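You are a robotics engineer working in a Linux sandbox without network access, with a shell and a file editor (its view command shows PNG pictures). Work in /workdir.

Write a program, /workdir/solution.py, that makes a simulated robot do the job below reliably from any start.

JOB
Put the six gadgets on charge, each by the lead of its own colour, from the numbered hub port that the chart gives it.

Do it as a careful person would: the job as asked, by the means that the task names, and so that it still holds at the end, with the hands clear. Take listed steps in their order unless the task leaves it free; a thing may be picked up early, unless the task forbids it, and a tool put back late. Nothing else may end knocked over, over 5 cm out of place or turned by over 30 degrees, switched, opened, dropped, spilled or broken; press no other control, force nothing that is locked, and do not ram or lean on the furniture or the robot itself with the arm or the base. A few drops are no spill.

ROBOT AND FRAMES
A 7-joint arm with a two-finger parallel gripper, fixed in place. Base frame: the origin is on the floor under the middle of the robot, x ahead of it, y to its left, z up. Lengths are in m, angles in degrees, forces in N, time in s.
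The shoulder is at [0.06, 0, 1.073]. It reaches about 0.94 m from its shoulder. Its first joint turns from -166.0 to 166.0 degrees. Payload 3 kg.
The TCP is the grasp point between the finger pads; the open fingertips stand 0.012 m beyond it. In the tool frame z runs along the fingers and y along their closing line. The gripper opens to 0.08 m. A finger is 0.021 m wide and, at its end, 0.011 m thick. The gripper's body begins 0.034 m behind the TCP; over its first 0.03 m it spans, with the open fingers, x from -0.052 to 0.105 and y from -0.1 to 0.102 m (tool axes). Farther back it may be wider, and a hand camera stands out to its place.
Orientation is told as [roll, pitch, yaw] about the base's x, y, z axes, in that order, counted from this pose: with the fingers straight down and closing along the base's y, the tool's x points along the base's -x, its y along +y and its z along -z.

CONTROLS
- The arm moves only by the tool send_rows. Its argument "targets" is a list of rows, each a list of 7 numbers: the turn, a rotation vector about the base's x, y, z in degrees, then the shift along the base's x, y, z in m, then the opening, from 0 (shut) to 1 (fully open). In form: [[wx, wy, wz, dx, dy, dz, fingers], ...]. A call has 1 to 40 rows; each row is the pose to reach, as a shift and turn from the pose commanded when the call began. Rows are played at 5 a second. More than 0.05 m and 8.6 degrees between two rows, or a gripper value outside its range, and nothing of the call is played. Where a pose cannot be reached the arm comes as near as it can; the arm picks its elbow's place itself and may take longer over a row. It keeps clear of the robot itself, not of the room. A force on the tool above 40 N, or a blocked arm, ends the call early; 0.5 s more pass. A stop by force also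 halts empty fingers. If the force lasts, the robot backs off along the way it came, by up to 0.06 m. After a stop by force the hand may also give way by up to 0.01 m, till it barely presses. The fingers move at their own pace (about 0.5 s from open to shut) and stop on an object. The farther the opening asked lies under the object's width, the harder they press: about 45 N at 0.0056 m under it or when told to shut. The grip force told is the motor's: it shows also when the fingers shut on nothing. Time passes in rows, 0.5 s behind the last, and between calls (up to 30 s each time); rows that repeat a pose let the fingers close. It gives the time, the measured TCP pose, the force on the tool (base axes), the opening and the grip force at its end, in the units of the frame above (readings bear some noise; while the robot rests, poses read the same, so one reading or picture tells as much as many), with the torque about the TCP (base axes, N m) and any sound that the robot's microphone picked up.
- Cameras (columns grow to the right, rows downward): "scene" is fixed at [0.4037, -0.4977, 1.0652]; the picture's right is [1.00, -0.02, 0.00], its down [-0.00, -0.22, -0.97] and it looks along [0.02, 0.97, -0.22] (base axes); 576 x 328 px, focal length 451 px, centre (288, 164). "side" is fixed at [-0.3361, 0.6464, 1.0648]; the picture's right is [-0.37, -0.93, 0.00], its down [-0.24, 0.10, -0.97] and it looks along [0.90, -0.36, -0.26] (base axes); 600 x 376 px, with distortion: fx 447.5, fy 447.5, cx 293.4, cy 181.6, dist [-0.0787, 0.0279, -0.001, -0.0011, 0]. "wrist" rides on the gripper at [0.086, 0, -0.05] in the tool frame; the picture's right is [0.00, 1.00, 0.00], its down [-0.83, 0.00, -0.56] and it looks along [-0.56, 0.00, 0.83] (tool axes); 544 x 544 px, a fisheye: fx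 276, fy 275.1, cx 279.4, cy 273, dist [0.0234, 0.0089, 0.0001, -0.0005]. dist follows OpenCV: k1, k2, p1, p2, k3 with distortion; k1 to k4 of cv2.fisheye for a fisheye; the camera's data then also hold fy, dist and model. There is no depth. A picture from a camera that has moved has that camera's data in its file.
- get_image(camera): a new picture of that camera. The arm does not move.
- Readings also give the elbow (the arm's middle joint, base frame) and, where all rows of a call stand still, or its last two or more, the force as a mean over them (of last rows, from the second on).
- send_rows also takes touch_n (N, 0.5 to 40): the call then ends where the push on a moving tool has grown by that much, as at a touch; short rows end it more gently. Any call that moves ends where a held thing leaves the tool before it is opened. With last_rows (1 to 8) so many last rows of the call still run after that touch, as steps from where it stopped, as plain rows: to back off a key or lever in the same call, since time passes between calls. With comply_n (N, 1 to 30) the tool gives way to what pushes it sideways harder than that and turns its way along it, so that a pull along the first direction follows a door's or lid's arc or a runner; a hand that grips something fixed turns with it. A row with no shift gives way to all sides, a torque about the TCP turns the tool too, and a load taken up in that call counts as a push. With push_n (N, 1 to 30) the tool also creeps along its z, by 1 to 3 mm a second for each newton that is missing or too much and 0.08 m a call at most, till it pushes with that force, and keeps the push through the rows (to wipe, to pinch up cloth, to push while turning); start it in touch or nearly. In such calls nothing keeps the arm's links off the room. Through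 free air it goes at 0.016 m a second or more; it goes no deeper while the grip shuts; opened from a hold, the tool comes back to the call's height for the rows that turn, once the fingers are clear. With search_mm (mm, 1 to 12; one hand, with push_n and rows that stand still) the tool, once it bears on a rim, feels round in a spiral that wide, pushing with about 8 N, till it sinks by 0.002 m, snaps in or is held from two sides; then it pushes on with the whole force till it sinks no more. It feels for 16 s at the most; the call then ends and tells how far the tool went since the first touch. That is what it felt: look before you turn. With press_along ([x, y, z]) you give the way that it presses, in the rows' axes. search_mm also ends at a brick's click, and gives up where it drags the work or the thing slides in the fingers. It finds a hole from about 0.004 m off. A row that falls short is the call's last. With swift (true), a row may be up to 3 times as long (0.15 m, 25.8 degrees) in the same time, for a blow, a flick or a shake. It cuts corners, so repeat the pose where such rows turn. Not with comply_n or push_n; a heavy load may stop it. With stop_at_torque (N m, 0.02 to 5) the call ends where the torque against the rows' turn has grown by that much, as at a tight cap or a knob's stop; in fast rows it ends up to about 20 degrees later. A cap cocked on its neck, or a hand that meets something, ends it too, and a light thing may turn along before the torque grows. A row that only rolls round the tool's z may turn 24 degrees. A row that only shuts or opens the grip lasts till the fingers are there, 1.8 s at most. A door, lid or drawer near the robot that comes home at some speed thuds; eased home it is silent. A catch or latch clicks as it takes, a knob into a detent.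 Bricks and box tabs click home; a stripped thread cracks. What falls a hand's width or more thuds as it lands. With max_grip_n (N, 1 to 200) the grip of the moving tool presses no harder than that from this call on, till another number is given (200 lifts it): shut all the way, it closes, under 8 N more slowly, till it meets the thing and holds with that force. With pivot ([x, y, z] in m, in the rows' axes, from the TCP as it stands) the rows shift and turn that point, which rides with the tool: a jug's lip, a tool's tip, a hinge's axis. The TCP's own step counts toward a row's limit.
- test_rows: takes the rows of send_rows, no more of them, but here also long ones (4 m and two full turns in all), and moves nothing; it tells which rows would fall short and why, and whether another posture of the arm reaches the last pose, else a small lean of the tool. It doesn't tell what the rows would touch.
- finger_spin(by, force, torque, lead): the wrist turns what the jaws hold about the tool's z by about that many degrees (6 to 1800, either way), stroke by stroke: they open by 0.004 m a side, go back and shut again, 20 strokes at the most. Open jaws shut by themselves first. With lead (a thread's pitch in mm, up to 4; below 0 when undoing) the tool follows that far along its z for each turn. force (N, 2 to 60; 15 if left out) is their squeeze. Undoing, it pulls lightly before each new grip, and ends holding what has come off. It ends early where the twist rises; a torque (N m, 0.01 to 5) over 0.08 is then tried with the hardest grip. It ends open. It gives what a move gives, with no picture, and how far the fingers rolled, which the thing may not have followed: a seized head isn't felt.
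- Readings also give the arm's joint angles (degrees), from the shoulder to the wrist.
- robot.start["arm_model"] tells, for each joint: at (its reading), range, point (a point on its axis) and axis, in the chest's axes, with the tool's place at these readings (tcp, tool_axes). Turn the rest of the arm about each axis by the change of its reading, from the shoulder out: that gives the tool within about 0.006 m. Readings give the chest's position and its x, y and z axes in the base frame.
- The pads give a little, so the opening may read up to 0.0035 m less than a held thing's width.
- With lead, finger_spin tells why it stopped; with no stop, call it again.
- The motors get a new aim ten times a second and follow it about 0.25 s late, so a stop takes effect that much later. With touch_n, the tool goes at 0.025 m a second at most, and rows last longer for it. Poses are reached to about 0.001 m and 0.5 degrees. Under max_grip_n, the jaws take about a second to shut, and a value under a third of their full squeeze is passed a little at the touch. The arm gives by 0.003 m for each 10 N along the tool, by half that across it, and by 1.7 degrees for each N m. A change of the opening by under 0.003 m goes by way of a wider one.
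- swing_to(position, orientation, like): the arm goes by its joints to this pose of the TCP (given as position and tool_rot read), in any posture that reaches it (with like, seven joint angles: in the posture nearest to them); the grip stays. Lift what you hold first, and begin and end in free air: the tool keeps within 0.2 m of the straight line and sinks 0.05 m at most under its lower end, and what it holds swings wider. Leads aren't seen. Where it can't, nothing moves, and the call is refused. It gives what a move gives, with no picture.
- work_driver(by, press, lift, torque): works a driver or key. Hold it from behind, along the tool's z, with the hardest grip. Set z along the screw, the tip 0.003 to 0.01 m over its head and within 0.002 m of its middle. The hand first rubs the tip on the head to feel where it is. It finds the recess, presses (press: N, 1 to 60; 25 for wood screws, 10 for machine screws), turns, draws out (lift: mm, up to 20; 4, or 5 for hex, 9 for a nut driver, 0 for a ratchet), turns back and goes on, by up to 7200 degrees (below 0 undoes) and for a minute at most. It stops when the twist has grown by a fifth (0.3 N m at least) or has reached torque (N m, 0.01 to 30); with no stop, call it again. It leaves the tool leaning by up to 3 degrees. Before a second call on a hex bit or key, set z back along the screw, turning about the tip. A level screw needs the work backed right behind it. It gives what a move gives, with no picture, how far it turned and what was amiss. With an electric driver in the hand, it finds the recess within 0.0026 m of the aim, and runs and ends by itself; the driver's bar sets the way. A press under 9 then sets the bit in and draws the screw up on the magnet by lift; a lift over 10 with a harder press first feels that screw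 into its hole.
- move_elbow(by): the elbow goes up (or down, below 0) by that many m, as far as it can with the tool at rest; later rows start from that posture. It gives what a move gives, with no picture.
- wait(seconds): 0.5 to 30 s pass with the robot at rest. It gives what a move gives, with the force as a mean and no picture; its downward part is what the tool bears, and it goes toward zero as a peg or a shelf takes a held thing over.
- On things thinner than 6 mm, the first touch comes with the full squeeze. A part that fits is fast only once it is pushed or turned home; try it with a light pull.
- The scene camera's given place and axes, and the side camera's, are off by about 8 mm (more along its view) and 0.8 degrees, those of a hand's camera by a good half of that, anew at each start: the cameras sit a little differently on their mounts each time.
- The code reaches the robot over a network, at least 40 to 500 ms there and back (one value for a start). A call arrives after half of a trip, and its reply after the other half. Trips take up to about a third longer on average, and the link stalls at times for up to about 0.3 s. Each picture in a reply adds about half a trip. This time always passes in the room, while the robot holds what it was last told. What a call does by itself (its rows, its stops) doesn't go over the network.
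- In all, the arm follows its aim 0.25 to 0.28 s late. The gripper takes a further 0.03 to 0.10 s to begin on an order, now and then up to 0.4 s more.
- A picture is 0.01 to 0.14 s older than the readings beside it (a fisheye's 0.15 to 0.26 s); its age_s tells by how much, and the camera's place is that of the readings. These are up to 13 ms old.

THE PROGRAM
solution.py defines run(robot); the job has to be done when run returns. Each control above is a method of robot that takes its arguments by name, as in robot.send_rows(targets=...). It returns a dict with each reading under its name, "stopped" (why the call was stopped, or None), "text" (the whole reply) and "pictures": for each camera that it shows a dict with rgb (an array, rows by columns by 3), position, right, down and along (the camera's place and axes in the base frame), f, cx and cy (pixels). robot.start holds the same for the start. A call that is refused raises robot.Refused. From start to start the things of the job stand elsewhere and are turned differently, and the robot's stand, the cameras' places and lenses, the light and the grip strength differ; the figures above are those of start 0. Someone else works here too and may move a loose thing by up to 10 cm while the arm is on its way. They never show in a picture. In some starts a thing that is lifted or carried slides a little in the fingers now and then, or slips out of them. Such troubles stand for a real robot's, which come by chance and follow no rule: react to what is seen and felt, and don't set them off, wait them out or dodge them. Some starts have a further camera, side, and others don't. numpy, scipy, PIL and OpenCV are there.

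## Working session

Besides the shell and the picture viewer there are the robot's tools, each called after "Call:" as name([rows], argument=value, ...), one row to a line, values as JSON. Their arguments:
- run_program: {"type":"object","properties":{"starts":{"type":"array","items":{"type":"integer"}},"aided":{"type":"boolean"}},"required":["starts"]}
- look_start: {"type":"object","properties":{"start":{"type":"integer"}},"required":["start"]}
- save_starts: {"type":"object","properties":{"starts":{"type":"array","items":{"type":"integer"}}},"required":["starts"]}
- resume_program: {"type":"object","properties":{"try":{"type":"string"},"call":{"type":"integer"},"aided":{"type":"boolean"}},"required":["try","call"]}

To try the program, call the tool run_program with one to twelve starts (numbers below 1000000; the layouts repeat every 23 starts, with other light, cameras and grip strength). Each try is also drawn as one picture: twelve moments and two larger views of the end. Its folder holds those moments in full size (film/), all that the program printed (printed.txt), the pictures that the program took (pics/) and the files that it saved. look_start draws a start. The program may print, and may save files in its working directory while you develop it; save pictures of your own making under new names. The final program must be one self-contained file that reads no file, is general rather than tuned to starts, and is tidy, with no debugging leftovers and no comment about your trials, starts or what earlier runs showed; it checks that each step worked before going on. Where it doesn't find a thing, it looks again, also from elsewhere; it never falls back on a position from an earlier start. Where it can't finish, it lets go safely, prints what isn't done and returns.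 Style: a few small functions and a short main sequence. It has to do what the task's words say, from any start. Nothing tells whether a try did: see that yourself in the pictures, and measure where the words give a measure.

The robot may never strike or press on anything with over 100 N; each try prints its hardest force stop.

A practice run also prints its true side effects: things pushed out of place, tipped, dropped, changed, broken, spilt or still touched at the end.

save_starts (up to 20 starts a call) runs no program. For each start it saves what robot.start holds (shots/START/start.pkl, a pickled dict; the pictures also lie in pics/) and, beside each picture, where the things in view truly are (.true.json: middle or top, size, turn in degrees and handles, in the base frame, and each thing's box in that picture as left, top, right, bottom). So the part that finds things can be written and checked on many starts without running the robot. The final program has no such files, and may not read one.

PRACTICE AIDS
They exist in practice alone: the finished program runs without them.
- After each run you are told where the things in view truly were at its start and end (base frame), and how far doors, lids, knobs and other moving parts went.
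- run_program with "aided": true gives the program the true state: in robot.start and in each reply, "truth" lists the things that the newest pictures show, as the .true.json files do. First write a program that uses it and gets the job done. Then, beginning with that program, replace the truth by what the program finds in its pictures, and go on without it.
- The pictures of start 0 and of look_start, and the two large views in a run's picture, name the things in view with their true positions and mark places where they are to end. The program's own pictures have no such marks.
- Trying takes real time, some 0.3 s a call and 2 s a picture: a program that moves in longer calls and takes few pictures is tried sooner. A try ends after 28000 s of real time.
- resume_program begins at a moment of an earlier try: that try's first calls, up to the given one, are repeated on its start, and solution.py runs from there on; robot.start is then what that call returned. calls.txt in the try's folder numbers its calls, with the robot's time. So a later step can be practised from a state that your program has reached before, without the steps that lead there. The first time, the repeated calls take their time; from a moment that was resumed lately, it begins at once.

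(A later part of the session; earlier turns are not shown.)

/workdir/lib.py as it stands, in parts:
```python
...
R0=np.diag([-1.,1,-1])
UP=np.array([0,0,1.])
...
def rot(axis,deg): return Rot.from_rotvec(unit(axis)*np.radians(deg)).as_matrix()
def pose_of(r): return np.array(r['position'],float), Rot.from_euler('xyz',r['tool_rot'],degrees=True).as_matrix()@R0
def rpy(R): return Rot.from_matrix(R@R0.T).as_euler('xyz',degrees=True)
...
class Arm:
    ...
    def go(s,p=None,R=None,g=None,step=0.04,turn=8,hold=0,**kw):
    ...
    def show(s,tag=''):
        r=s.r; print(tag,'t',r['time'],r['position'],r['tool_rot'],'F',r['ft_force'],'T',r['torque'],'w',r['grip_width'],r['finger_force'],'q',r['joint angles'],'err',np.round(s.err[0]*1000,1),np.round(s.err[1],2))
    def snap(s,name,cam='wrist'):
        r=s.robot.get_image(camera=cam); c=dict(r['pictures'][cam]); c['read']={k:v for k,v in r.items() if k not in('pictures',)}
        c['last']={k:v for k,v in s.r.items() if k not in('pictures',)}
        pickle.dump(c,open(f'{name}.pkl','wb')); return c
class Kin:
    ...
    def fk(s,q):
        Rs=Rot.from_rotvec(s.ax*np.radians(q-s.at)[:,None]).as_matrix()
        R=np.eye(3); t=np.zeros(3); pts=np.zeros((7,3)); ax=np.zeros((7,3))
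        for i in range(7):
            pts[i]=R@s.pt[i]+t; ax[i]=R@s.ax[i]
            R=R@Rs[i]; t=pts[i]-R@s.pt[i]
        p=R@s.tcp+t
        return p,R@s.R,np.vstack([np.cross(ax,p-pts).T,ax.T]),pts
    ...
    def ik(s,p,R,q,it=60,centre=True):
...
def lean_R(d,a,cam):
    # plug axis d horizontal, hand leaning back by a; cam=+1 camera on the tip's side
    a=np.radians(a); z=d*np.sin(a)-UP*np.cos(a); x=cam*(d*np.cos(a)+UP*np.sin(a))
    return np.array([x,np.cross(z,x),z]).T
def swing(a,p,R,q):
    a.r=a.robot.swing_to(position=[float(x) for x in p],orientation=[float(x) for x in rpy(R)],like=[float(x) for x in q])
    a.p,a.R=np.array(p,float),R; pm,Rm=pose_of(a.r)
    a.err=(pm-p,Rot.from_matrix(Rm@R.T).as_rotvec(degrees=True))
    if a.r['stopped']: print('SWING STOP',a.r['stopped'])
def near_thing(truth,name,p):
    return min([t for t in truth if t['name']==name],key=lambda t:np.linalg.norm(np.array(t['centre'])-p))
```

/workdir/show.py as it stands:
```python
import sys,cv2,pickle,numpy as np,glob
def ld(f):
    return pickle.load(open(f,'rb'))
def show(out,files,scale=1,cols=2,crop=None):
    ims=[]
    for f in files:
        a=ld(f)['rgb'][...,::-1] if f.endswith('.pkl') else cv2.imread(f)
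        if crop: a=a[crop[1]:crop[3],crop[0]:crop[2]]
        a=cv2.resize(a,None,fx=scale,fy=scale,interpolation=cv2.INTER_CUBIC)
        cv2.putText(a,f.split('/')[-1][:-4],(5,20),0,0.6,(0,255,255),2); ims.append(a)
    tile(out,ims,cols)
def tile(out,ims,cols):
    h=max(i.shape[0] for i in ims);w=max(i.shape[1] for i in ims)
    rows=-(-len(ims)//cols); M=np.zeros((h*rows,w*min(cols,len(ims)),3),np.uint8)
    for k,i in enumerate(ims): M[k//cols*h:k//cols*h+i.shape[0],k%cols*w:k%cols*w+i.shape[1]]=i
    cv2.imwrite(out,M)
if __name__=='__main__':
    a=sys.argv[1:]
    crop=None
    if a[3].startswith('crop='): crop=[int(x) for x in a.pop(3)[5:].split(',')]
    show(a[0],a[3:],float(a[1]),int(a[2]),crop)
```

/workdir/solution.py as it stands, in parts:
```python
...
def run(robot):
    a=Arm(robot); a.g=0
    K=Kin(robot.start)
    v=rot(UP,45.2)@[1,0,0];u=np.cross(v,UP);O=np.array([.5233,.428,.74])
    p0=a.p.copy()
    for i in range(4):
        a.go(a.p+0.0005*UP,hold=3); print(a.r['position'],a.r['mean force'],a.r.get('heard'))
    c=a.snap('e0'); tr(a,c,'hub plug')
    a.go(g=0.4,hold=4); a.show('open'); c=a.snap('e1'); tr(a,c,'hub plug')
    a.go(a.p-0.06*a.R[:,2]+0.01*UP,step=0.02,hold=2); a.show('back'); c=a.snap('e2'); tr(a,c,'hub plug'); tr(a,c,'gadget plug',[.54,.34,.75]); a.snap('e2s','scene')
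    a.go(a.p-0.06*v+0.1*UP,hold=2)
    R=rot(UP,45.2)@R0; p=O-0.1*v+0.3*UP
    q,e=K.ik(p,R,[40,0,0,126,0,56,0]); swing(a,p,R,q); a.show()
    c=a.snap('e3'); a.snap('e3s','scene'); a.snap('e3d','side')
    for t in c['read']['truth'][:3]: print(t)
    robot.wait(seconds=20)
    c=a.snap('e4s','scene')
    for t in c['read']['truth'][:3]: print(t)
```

Call:
resume_program(try="runs/005_start0", call=34, aided=true)

```text
start 0: the program ran to its end; ended at 96 s after 17 calls; force stops 0; side effects: none; picture: runs/006_start0/film.png
truly, at the start (base frame, m): charging lead middle [0.45, 0.244, 0.742]; hub plug middle [0.492, 0.332, 0.744], turned -23.0 degrees; gadget plug middle [0.54, 0.311, 0.744], turned -23.0 degrees; charging lead middle [0.146, 0.497, 0.742]; hub plug middle [0.232, 0.563, 0.744], turned -67.0 degrees; gadget plug middle [0.252, 0.515, 0.744], turned -67.0 degrees; charging lead middle [0.534, 0.105, 0.742]; hub plug middle [0.624, 0.165, 0.744], turned -70.0 degrees; gadget plug middle [0.641, 0.116, 0.744], turned -70.0 degrees; charging lead middle [0.248, 0.389, 0.742]; hub plug middle [0.333, 0.456, 0.744], turned -66.0 degrees; gadget plug middle [0.354, 0.408, 0.744], turned -66.0 degrees; charging lead middle [0.357, 0.349, 0.742]; hub plug middle [0.423, 0.435, 0.744], turned -52.0 degrees; gadget plug middle [0.455, 0.394, 0.744], turned -52.0 degrees; charging lead middle [0.451, 0.166, 0.742]
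truly, at the end (base frame, m): charging lead middle [0.505, 0.425, 0.828]; hub plug middle [0.46, 0.495, 0.78], turned 136.0 degrees; gadget plug middle [0.541, 0.338, 0.748], turned 112.0 degrees; charging lead middle [0.146, 0.497, 0.742]; hub plug middle [0.232, 0.563, 0.744], turned -67.0 degrees; gadget plug middle [0.252, 0.515, 0.744], turned -67.0 degrees; charging lead middle [0.534, 0.105, 0.742]; hub plug middle [0.624, 0.165, 0.744], turned -70.0 degrees; gadget plug middle [0.641, 0.116, 0.744], turned -70.0 degrees; charging lead middle [0.248, 0.389, 0.742]; hub plug middle [0.333, 0.456, 0.744], turned -66.0 degrees; gadget plug middle [0.353, 0.408, 0.744], turned -66.0 degrees; charging lead middle [0.357, 0.349, 0.742]; hub plug middle [0.423, 0.435, 0.744], turned -52.0 degrees; gadget plug middle [0.455, 0.394, 0.744], turned -52.0 degrees; charging lead middle [0.452, 0.165, 0.742]
[0.4511, 0.4862, 0.7888] [0.67, 0.27, -3.35] None
[0.4511, 0.4862, 0.7888] [-0.78, -1.12, -7.37] None
[0.4511, 0.4862, 0.7889] [-1.44, -1.51, -8.62] None
[0.4512, 0.486, 0.7898] [-1.79, -1.65, -9.12] None
    {'name': 'hub plug', 'centre': [0.46, 0.495, 0.78], 'size': [0.016, 0.008, 0.033], 'yaw': 136.0, 'tilt': 1, 'foot_top_z': [0.764, 0.797]}
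open t 61.1 [0.4513, 0.486, 0.7898] [0.7, -50.7, 44.9] F [0.0, 0.2, 1.1] T [0.02, -0.02, -0.01] w 0.0316 0.2 q [114.3, 65.0, -56.6, 116.3, 156.7, 27.6, -101.2] err [ 0.3 -0.2 -1. ] [ 0.03 -0.12 -0.08]
    {'name': 'hub plug', 'centre': [0.46, 0.495, 0.78], 'size': [0.016, 0.008, 0.033], 'yaw': 136.0, 'tilt': 1, 'foot_top_z': [0.764, 0.797]}
back t 63.9 [0.4178, 0.4529, 0.8401] [0.3, -51.1, 45.3] F [0.1, -0.6, -1.4] T [0.05, 0.01, -0.02] w 0.0316 0.0 q [123.9, 56.4, -62.7, 128.1, 155.4, 27.7, -103.5] err [-1.   0.   1.2] [ 0.13 -0.58  0.01]
    {'name': 'hub plug', 'centre': [0.46, 0.495, 0.78], 'size': [0.016, 0.008, 0.033], 'yaw': 136.0, 'tilt': 1, 'foot_top_z': [0.764, 0.797]}
    {'name': 'gadget plug', 'centre': [0.541, 0.338, 0.748], 'size': [0.013, 0.008, 0.03], 'yaw': 112.0, 'tilt': 80, 'foot_top_z': [0.739, 0.757]}
 t 71.8 [0.4537, 0.3565, 1.0405] [0.0, 0.1, 45.1] F [-0.4, 0.4, 0.0] T [0.0, 0.01, 0.0] w 0.0316 0.0 q [61.2, -0.9, -18.9, 124.3, -0.4, 56.7, -2.7] err [ 0.9 -0.5  0.5] [-0.07  0.07 -0.1 ]
{'name': 'charging lead', 'centre': [0.505, 0.425, 0.828], 'corners': [[0.534, 0.356, 0.751], [0.534, 0.356, 0.751], [0.46, 0.494, 0.806], [0.459, 0.494, 0.802]], 'top_z': 0.881}
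{'name': 'hub plug', 'centre': [0.46, 0.495, 0.78], 'size': [0.016, 0.008, 0.033], 'yaw': 136.0, 'tilt': 1, 'foot_top_z': [0.764, 0.797]}
{'name': 'gadget plug', 'centre': [0.541, 0.338, 0.748], 'size': [0.013, 0.008, 0.03], 'yaw': 112.0, 'tilt': 80, 'foot_top_z': [0.739, 0.757]}
{'name': 'charging lead', 'centre': [0.505, 0.425, 0.828], 'corners': [[0.534, 0.356, 0.751], [0.534, 0.356, 0.751], [0.46, 0.494, 0.806], [0.459, 0.494, 0.802]], 'top_z': 0.881}
{'name': 'hub plug', 'centre': [0.46, 0.495, 0.78], 'size': [0.016, 0.008, 0.033], 'yaw': 136.0, 'tilt': 1, 'foot_top_z': [0.764, 0.797]}
{'name': 'gadget plug', 'centre': [0.541, 0.338, 0.748], 'size': [0.013, 0.008, 0.03], 'yaw': 112.0, 'tilt': 80, 'foot_top_z': [0.739, 0.757]}
```

```bash
cd /workdir; R=runs/006_start0; python3 show.py v/a.png 1.6 2 $R/e2.pkl $R/e3.pkl $R/e3s.pkl $R/e3d.pkl
```

```text
(no output)
```

View /workdir/v/a.png

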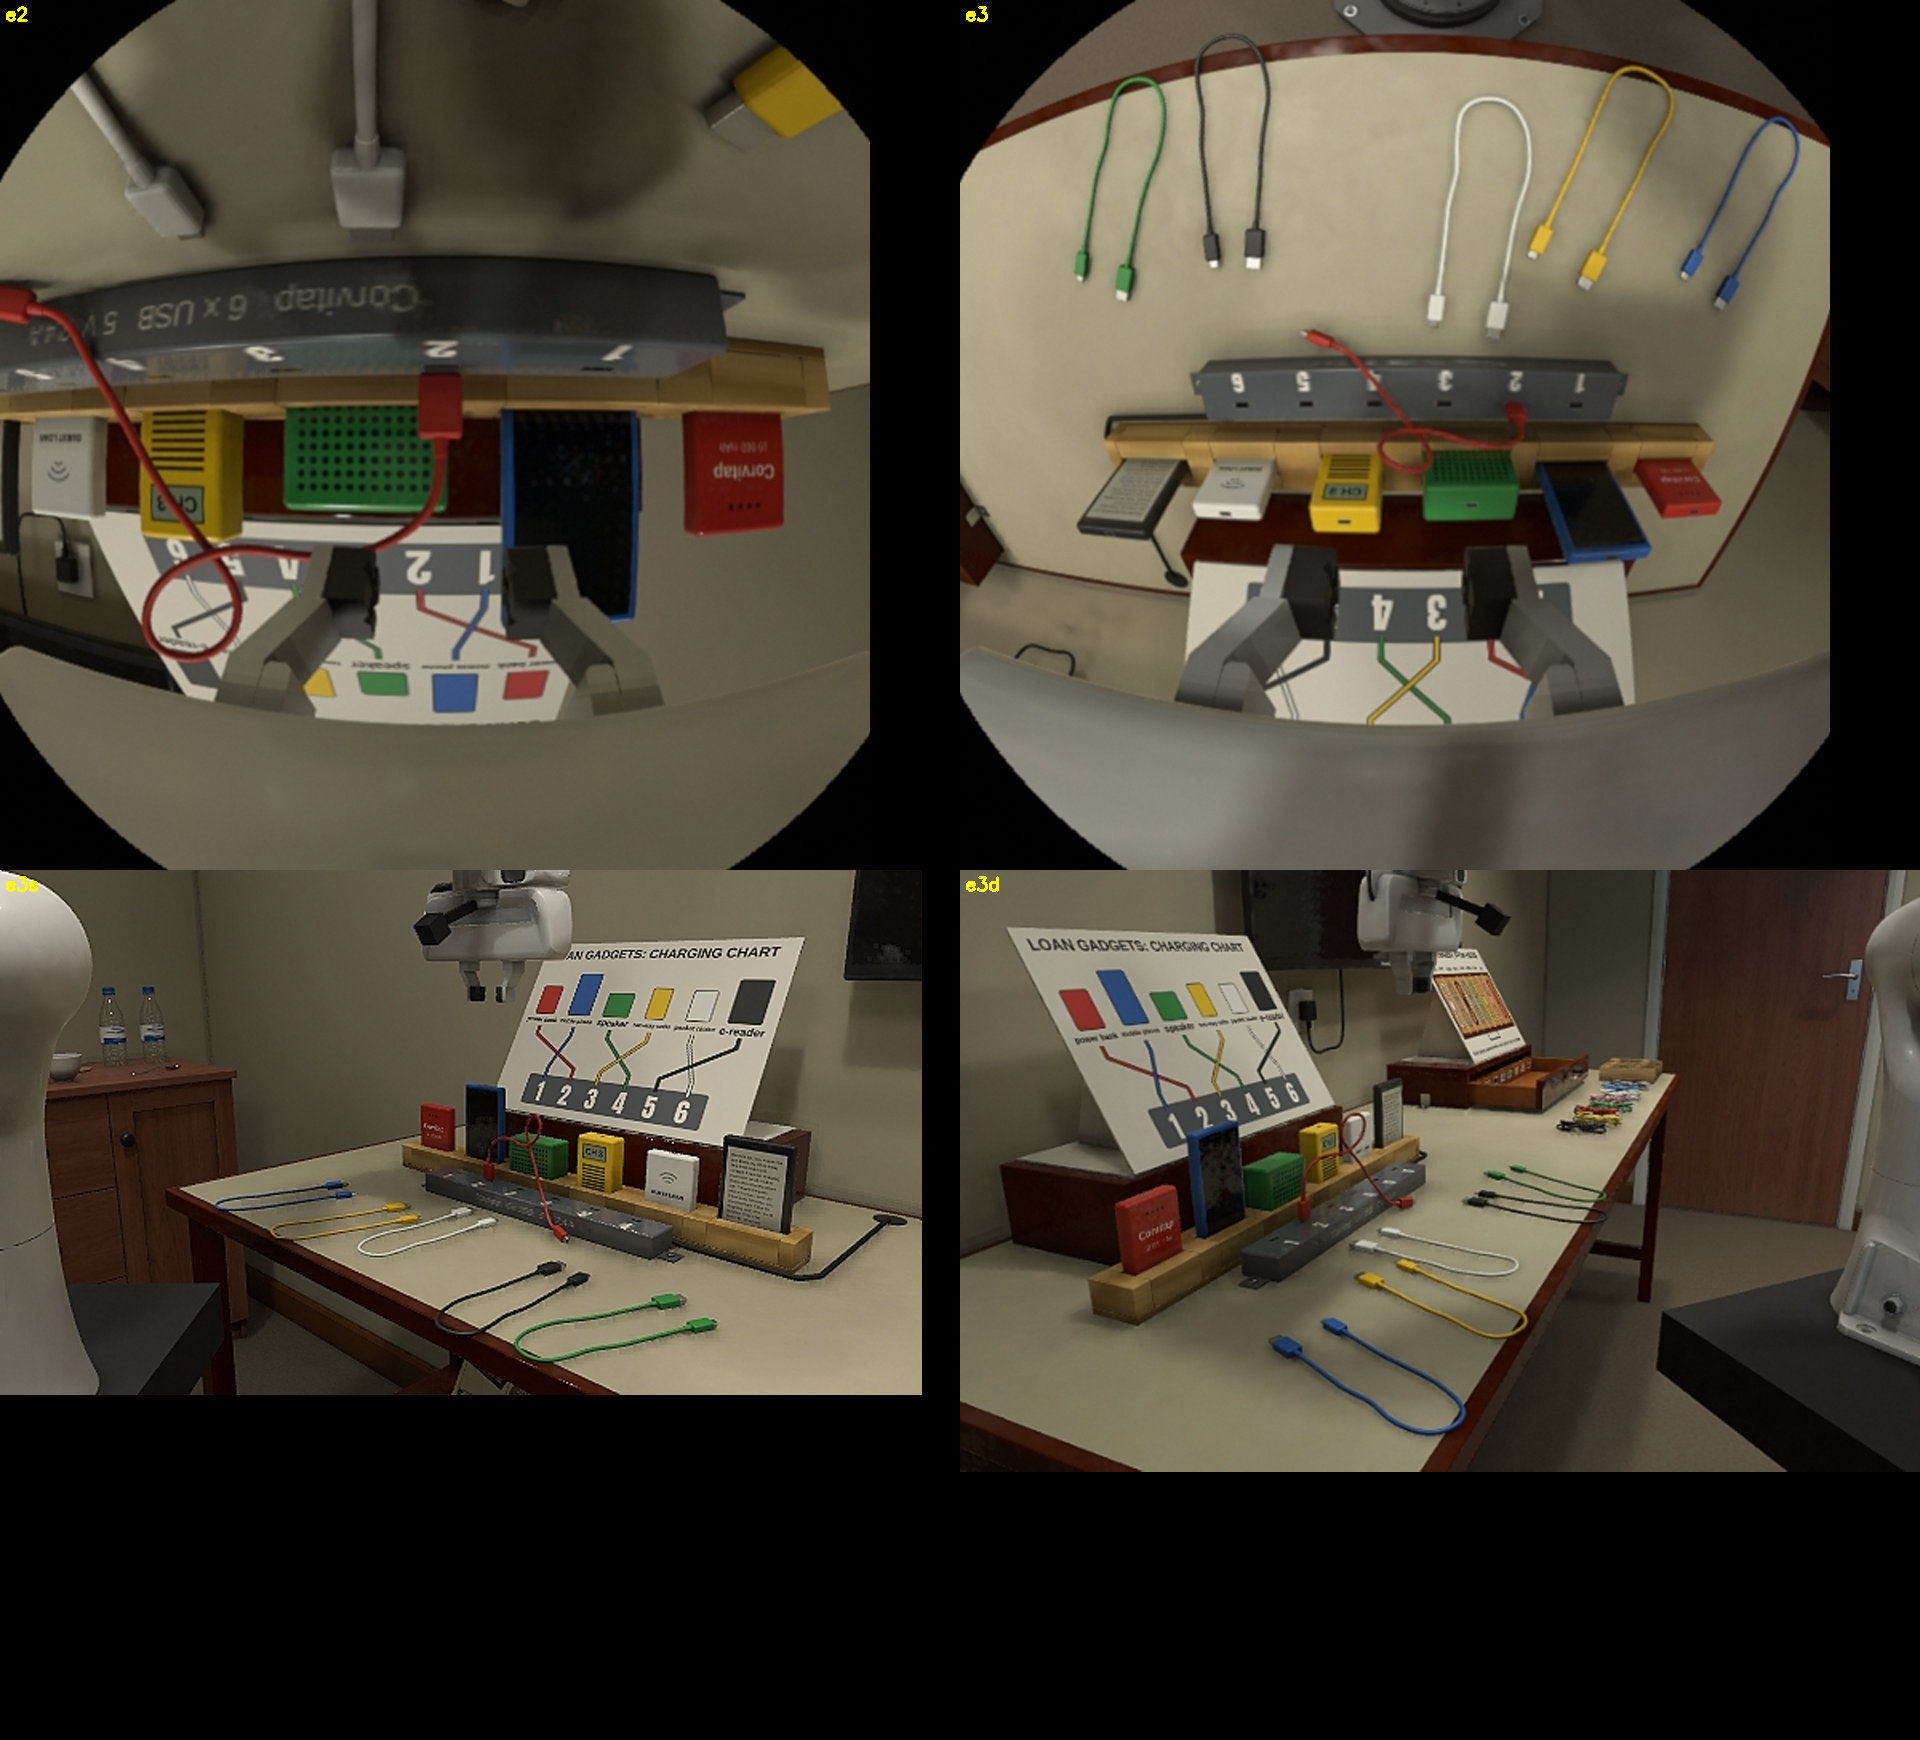

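```bash
cd /workdir; cat >> lib.py <<'E'
def rv(R): return Rot.from_matrix(R).as_rotvec()
def between(a,b,n):
    w=rv(b[1]@a[1].T)
    return [(a[0]+(b[0]-a[0])*f,Rot.from_rotvec(w*f).as_matrix()@a[1]) for f in np.arange(1,n+1)/n]
def postures(K,p,R):
    az=np.degrees(np.arctan2(p[1],p[0]-.06)); out=[]
    for q5 in (0,-100,100,-145,145):
        for q7 in (-150,-40,80):
            q,e=K.ik(p,R,[az,20,0,130,q5,25,q7],30)
            if e<1e-3 and not any(abs(q-o).max()<25 for o in out): out.append(q)
    return sorted(out,key=lambda q:strain(K,q))
def strain_res(K,q):
    a=np.exp(-(q-K.lo)/12); b=np.exp(-(K.hi-q)/12)
    r=np.r_[4*(a+b),q[2]/80]; J=np.vstack([np.diag(4*(b-a)/12),np.eye(7)[2]/80]); return r,J
def strain(K,q): return (strain_res(K,q)[0]**2).sum()
def fit_path(K,poses,Q,q0=None,tight=(),it=25):
    Q=np.array(Q,float); n=len(Q)
    for k in range(it):
        H=np.zeros((7*n,7*n)); g=np.zeros(7*n); cost=0
        for i,(p,R) in enumerate(poses):
            pk,Rk,J,_=K.fk(Q[i]); w=np.r_[[100]*3,[12]*3]*(20 if i in tight or i==n-1 else 1)
            e=np.r_[pk-p,rv(Rk@R.T)]*w; J=J*w[:,None]*np.pi/180
            r,Jr=strain_res(K,Q[i]); s=slice(7*i,7*i+7)
            H[s,s]+=J.T@J+Jr.T@Jr; g[s]+=J.T@e+Jr.T@r; cost+=e@e+r@r
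            prev=Q[i-1] if i else q0
            if prev is not None:
                d=(Q[i]-prev)/40; cost+=d@d; H[s,s]+=np.eye(7)/1600; g[s]+=d/40
                if i:
                    t=slice(7*i-7,7*i); H[t,t]+=np.eye(7)/1600; H[s,t]-=np.eye(7)/1600; H[t,s]-=np.eye(7)/1600; g[t]-=d/40
        dq=-np.linalg.solve(H+2e-4*np.eye(7*n),g).reshape(n,7)
        Q=np.clip(Q+dq*min(1,20/abs(dq).max()),K.lo,K.hi)
    return cost,Q
def plan(K,q0,poses):
    best=None; n=len(poses)
    for qg in postures(K,*poses[-1])[:5]:
        c,Q=fit_path(K,poses,[q0+(qg-q0)*(i+1)/n for i in range(n)],q0)
        if best is None or c<best[0]: best=(c,Q)
    return best
def follow(a,K,poses,snap=None):
    c,Q=plan(K,np.array(a.r['joint angles']),poses); print('plan cost',round(c,1)); 
    for i,q in enumerate(Q):
        p,R=poses[-1] if i==len(Q)-1 else K.fk(q)[:2]
        swing(a,p,R,q); print('  ',q.round(),np.round(np.array(a.r['joint angles'])-q),np.round((p-poses[i][0])*1000),np.degrees(np.linalg.norm(rv(R@poses[i][1].T))).round())
        if snap: a.snap(f'{snap}{i}','scene')
def truths(a):
    return a.robot.get_image(camera='scene')['truth']
E
cat > exp.py <<'E'
np.set_printoptions(suppress=True,linewidth=200)
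def run(robot):
    a=Arm(robot); K=Kin(robot.start)
    v=rot(UP,45.2)@[1,0,0];u=np.cross(v,UP);O=np.array([.5233,.428,.74])
    t=near_thing(robot.start['truth'],'hub plug',[.492,.332,.744])
    d=rot(UP,t['yaw']+90)@[1,0,0]; R=lean_R(d,45,1)
    front=np.array(t['centre'])+0.0065*d; p=front-0.017*d; p[2]=0.74+0.0163
    q,e=K.ik(p,R,[47,34,-11,127,131,34,26])
    a.go(g=0.36,hold=2)
    qh,e=K.ik(p+0.15*UP,R,q,centre=False)
    swing(a,p+0.15*UP,R,qh)
    a.go(p+0.01*UP,hold=2); a.go(p,hold=2); a.go(g=0,hold=4); a.show()
    def rep(n):
        c=a.snap(n+'s','scene'); a.snap(n+'d','side')
        print(n,a.r['position'],a.r['tool_rot'],a.r.get('mean force'))
        for t in c['read']['truth'][:3]: print('   ',t)
    for i,h in enumerate((0.1,0.2,0.3)):
        a.go(p+h*UP,step=0.02,hold=3); rep(f'h{i}')
    P=O-0.15*v+0.3*UP
    # yaw about the vertical, then pitch
    ang=180-21.8
    poses=[(p+0.3*UP+(P-p-0.3*UP)*f,rot(UP,ang*f)@R) for f in (0.25,0.5,0.75,1)]
    follow(a,K,poses); rep('y')
    Ri=lean_R(v,45,-1)
    follow(a,K,between((P,poses[-1][1]),(P,Ri),3)); rep('p')
    a.go(P-0.1*UP,step=0.02,hold=3); rep('q')
    a.go(P-0.2*UP+0.1*v,step=0.02,hold=3); rep('r')
E
cat lib.py exp.py > solution.py
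```

```text
(no output)
```

Call:
run_program(starts=[0], aided=true)

```text
start 0: the program ran to its end; ended at 48 s after 31 calls; force stops 1, the hardest at 40 N; side effects: charge red usb is still touched; picture: runs/007_start0/film.png
truly, at the start (base frame, m): charging lead middle [0.45, 0.244, 0.742]; hub plug middle [0.492, 0.332, 0.744], turned -23.0 degrees; gadget plug middle [0.54, 0.311, 0.744], turned -23.0 degrees; charging lead middle [0.146, 0.497, 0.742]; hub plug middle [0.232, 0.563, 0.744], turned -67.0 degrees; gadget plug middle [0.252, 0.515, 0.744], turned -67.0 degrees; charging lead middle [0.534, 0.105, 0.742]; hub plug middle [0.624, 0.165, 0.744], turned -70.0 degrees; gadget plug middle [0.641, 0.116, 0.744], turned -70.0 degrees; charging lead middle [0.248, 0.389, 0.742]; hub plug middle [0.333, 0.456, 0.744], turned -66.0 degrees; gadget plug middle [0.354, 0.408, 0.744], turned -66.0 degrees; charging lead middle [0.357, 0.349, 0.742]; hub plug middle [0.423, 0.435, 0.744], turned -52.0 degrees; gadget plug middle [0.455, 0.394, 0.744], turned -52.0 degrees; charging lead middle [0.451, 0.166, 0.742]
truly, at the end (base frame, m): charging lead middle [0.513, 0.294, 0.879]; hub plug middle [0.438, 0.343, 0.912], turned 135.0 degrees; gadget plug middle [0.517, 0.331, 0.749], turned -47.0 degrees; charging lead middle [0.146, 0.497, 0.742]; hub plug middle [0.232, 0.563, 0.744], turned -67.0 degrees; gadget plug middle [0.252, 0.515, 0.744], turned -67.0 degrees; charging lead middle [0.534, 0.105, 0.742]; hub plug middle [0.624, 0.165, 0.744], turned -70.0 degrees; gadget plug middle [0.641, 0.116, 0.744], turned -70.0 degrees; charging lead middle [0.248, 0.389, 0.742]; hub plug middle [0.333, 0.456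, 0.744], turned -66.0 degrees; gadget plug middle [0.354, 0.408, 0.744], turned -66.0 degrees; charging lead middle [0.357, 0.349, 0.742]; hub plug middle [0.423, 0.435, 0.744], turned -52.0 degrees; gadget plug middle [0.455, 0.394, 0.744], turned -52.0 degrees; charging lead middle [0.451, 0.166, 0.742]
0. -0.  0.] [-0. -0. -0.] 0.0
   [ 39.  20.   4.  96.  -3. 109.  -1.] [-1.  0.  2. -0. -0.  0.  0.] [0. 0. 0.] 0.0
y [0.4179, 0.3217, 1.0398] [0.1, 45.0, 45.3] None
    {'name': 'charging lead', 'centre': [0.476, 0.309, 0.909], 'corners': [[0.474, 0.271, 0.92], [0.516, 0.305, 0.766], [0.455, 0.344, 1.011], [0.425, 0.328, 1.029]], 'top_z': 1.029}
    {'name': 'hub plug', 'centre': [0.409, 0.313, 1.029], 'size': [0.016, 0.008, 0.033], 'yaw': 135.0, 'tilt': 91, 'foot_top_z': [1.024, 1.033]}
    {'name': 'gadget plug', 'centre': [0.531, 0.307, 0.752], 'size': [0.013, 0.008, 0.03], 'yaw': -105.0, 'tilt': 47, 'foot_top_z': [0.737, 0.767]}
plan cost 7.5
   [ 43.  -1.  -0. 122.  -1.  74.  -3.] [-6.  0.  6.  0.  0.  0. -0.] [ 0.  0. -0.] 0.0
   [ 48. -16.  -6. 145.  -2.  35.  -2.] [-1.  0.  1. -0.  0.  0. -0.] [ 0.  0. -0.] 0.0
   [ 51. -16. -12. 162. -10. -11.   3.] [ 2. -0. -1.  0.  5.  0. -4.] [0. 0. 0.] 0.0
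p [0.4177, 0.3216, 1.04] [0.1, -44.9, 45.2] None
    {'name': 'charging lead', 'centre': [0.471, 0.32, 0.935], 'corners': [[0.426, 0.33, 1.049], [0.501, 0.321, 0.773], [0.501, 0.321, 0.773], [0.426, 0.33, 1.049]], 'top_z': 1.069}
    {'name': 'hub plug', 'centre': [0.425, 0.329, 1.028], 'size': [0.016, 0.008, 0.033], 'yaw': 135.0, 'tilt': 2, 'foot_top_z': [1.011, 1.045]}
    {'name': 'gadget plug', 'centre': [0.507, 0.326, 0.755], 'size': [0.013, 0.008, 0.03], 'yaw': -125.0, 'tilt': 24, 'foot_top_z': [0.739, 0.771]}
q [0.4167, 0.3205, 0.9401] [0.1, -44.8, 45.1] [0.08, 0.13, -0.24]
    {'name': 'charging lead', 'centre': [0.478, 0.274, 0.882], 'corners': [[0.466, 0.235, 0.909], [0.486, 0.224, 0.877], [0.512, 0.304, 0.756], [0.426, 0.329, 0.954]], 'top_z': 0.97}
    {'name': 'hub plug', 'centre': [0.424, 0.328, 0.928], 'size': [0.016, 0.008, 0.033], 'yaw': 135.0, 'tilt': 2, 'foot_top_z': [0.911, 0.945]}
    {'name': 'gadget plug', 'centre': [0.512, 0.323, 0.749], 'size': [0.013, 0.008, 0.03], 'yaw': -88.0, 'tilt': 70, 'foot_top_z': [0.738, 0.76]}
r [0.4308, 0.3353, 0.924] [0.0, -44.6, 45.3] None
    {'name': 'charging lead', 'centre': [0.513, 0.294, 0.879], 'corners': [[0.529, 0.248, 0.901], [0.549, 0.261, 0.869], [0.45, 0.344, 0.955], [0.439, 0.344, 0.933]], 'top_z': 0.955}
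    {'name': 'hub plug', 'centre': [0.438, 0.343, 0.912], 'size': [0.016, 0.008, 0.033], 'yaw': 135.0, 'tilt': 2, 'foot_top_z': [0.895, 0.929]}
    {'name': 'gadget plug', 'centre': [0.517, 0.331, 0.749], 'size': [0.013, 0.008, 0.03], 'yaw': -47.0, 'tilt': 70, 'foot_top_z': [0.738, 0.76]}
```

```bash
cd /workdir; R=runs/007_start0; head -22 $R/printed.txt | cut -c1-260; grep -n STOP $R/printed.txt; python3 show.py v/a.png 1.5 4 crop=180,0,500,328 $R/{h0,h1,h2,y,p,q,r}s.pkl;  python3 show.py v/b.png 1.3 4 crop=200,0,560,300 $R/{h0,h1,h2,y,p,q,r}d.pkl; python3 -c "
import cv2,numpy as np
a=cv2.imread('v/a.png');b=cv2.imread('v/b.png');b=cv2.copyMakeBorder(b,0,0,0,a.shape[1]-b.shape[1],0);cv2.imwrite('v/a.png',np.vstack([a,b]))"
```

```text
STOP stopped in row 3: the force on the tool passed its limit at 40 N (the readings are from after the stop); the commanded pose is now the measured one
 t 11.1 [0.4864, 0.3218, 0.7559] [0.3, 45.0, -112.9] F [-0.1, -0.1, 0.7] T [-0.02, 0.02, -0.01] w 0.0147 44.3 q [43.4, 32.4, -8.2, 129.2, 131.6, 33.2, 23.8] err [0.2 0.1 0. ] [0. 0. 0.]
h0 [0.4872, 0.3238, 0.8562] [0.3, 45.0, -112.9] [0.33, -0.04, -0.02]
    {'name': 'charging lead', 'centre': [0.449, 0.253, 0.787], 'corners': [[0.407, 0.204, 0.772], [0.533, 0.293, 0.746], [0.484, 0.315, 0.845], [0.387, 0.223, 0.784]], 'top_z': 0.845}
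    {'name': 'hub plug', 'centre': [0.492, 0.335, 0.845], 'size': [0.016, 0.008, 0.033], 'yaw': -23.0, 'tilt': 91, 'foot_top_z': [0.841, 0.85]}
    {'name': 'gadget plug', 'centre': [0.541, 0.311, 0.746], 'size': [0.013, 0.008, 0.03], 'yaw': -23.0, 'tilt': 90, 'foot_top_z': [0.74, 0.751]}
h1 [0.4875, 0.3228, 0.9564] [0.3, 45.0, -112.9] [0.06, -0.19, 0.07]
    {'name': 'charging lead', 'centre': [0.454, 0.263, 0.845], 'corners': [[0.409, 0.232, 0.829], [0.532, 0.293, 0.747], [0.484, 0.314, 0.945], [0.398, 0.242, 0.852]], 'top_z': 0.945}
    {'name': 'hub plug', 'centre': [0.492, 0.334, 0.945], 'size': [0.016, 0.008, 0.033], 'yaw': -23.0, 'tilt': 91, 'foot_top_z': [0.941, 0.95]}
    {'name': 'gadget plug', 'centre': [0.546, 0.307, 0.747], 'size': [0.013, 0.008, 0.03], 'yaw': -60.0, 'tilt': 89, 'foot_top_z': [0.74, 0.754]}
h2 [0.4886, 0.3225, 1.0575] [0.3, 45.0, -112.9] [-0.1, 0.0, -0.09]
    {'name': 'charging lead', 'centre': [0.466, 0.285, 0.91], 'corners': [[0.427, 0.28, 0.91], [0.519, 0.296, 0.764], [0.485, 0.314, 1.046], [0.426, 0.281, 0.919]], 'top_z': 1.046}
    {'name': 'hub plug', 'centre': [0.493, 0.333, 1.047], 'size': [0.016, 0.008, 0.033], 'yaw': -23.0, 'tilt': 91, 'foot_top_z': [1.042, 1.051]}
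    {'name': 'gadget plug', 'centre': [0.534, 0.301, 0.752], 'size': [0.013, 0.008, 0.03], 'yaw': 176.0, 'tilt': 53, 'foot_top_z': [0.737, 0.767]}
plan cost 4.4
   [ 32.  -5.  -6. 133.  55.  58.  67.] [ 3.  0. -3. -0. -0. -0.  0.] [ 0.  0. -0.] 0.0
   [ 30.   7.  -5. 115.  38.  86.  46.] [ 4. -0. -4.  0.  1.  0. -0.] [-0.  0. -0.] 0.0
   [ 33.  17.  -1. 100.  19. 103.  24.] [-0. -0.  1. -0. -0. -0.  0.] [-0. -0. -0.] 0.0
   [ 39.  20.   4.  96.  -3. 109.  -1.] [-1.  0.  2. -0. -0.  0.  0.] [0. 0. 0.] 0.0
y [0.4179, 0.3217, 1.0398] [0.1, 45.0, 45.3] None
    {'name': 'charging lead', 'centre': [0.476, 0.309, 0.909], 'corners': [[0.474, 0.271, 0.92], [0.516, 0.305, 0.766], [0.455, 0.344, 1.011], [0.425, 0.328, 1.029]], 'top_z': 1.029}
    {'name': 'hub plug', 'centre': [0.409, 0.313, 1.029], 'size': [0.016, 0.008, 0.033], 'yaw': 135.0, 'tilt': 91, 'foot_top_z': [1.024, 1.033]}
1:STOP stopped in row 3: the force on the tool passed its limit at 40 N (the readings are from after the stop); the commanded pose is now the measured one
```

View /workdir/v/a.png

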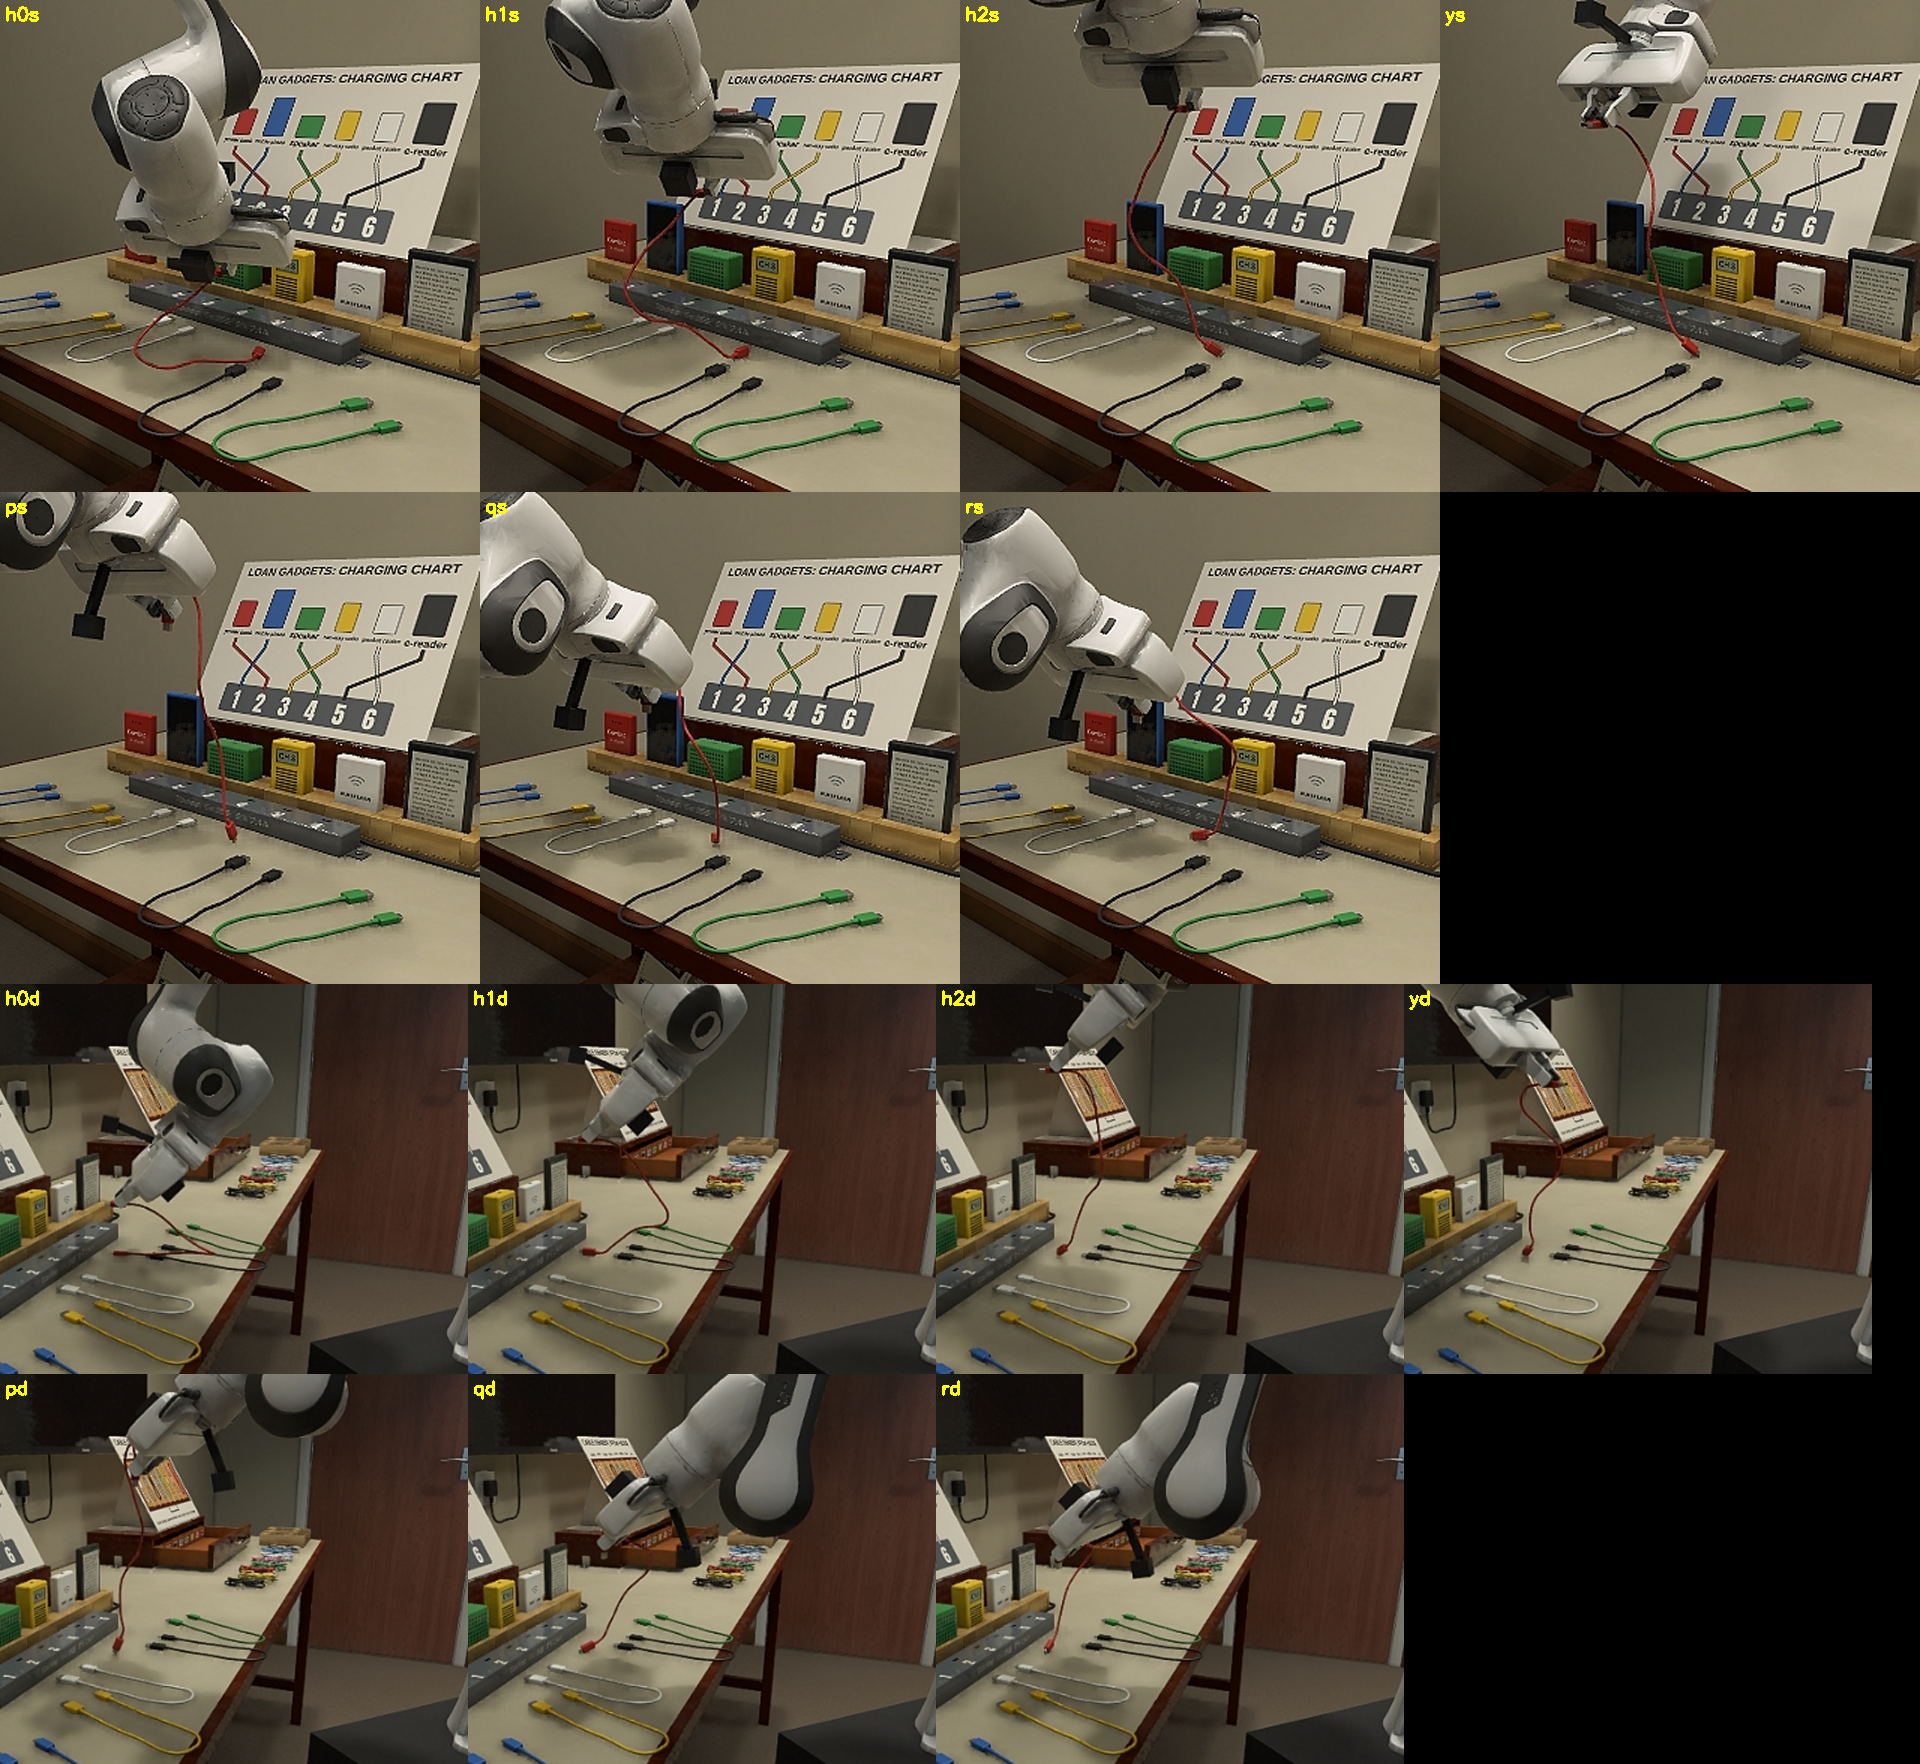

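```bash
cd /workdir; cat > exp.py <<'E'
np.set_printoptions(suppress=True,linewidth=200)
def run(robot):
    a=Arm(robot); K=Kin(robot.start)
    for i,az in enumerate((20,-40)):
        R=rot(UP,az)@R0; p=np.array([.06,0,1.15])+rot(UP,az)@[.34,0,0]
        q,e=K.ik(p,R,[az,-30,0,140,0,70,0]); swing(a,p,R,q); a.show(); a.snap(f'sv{i}')
E
cat lib.py exp.py > solution.py
```

```text
(no output)
```

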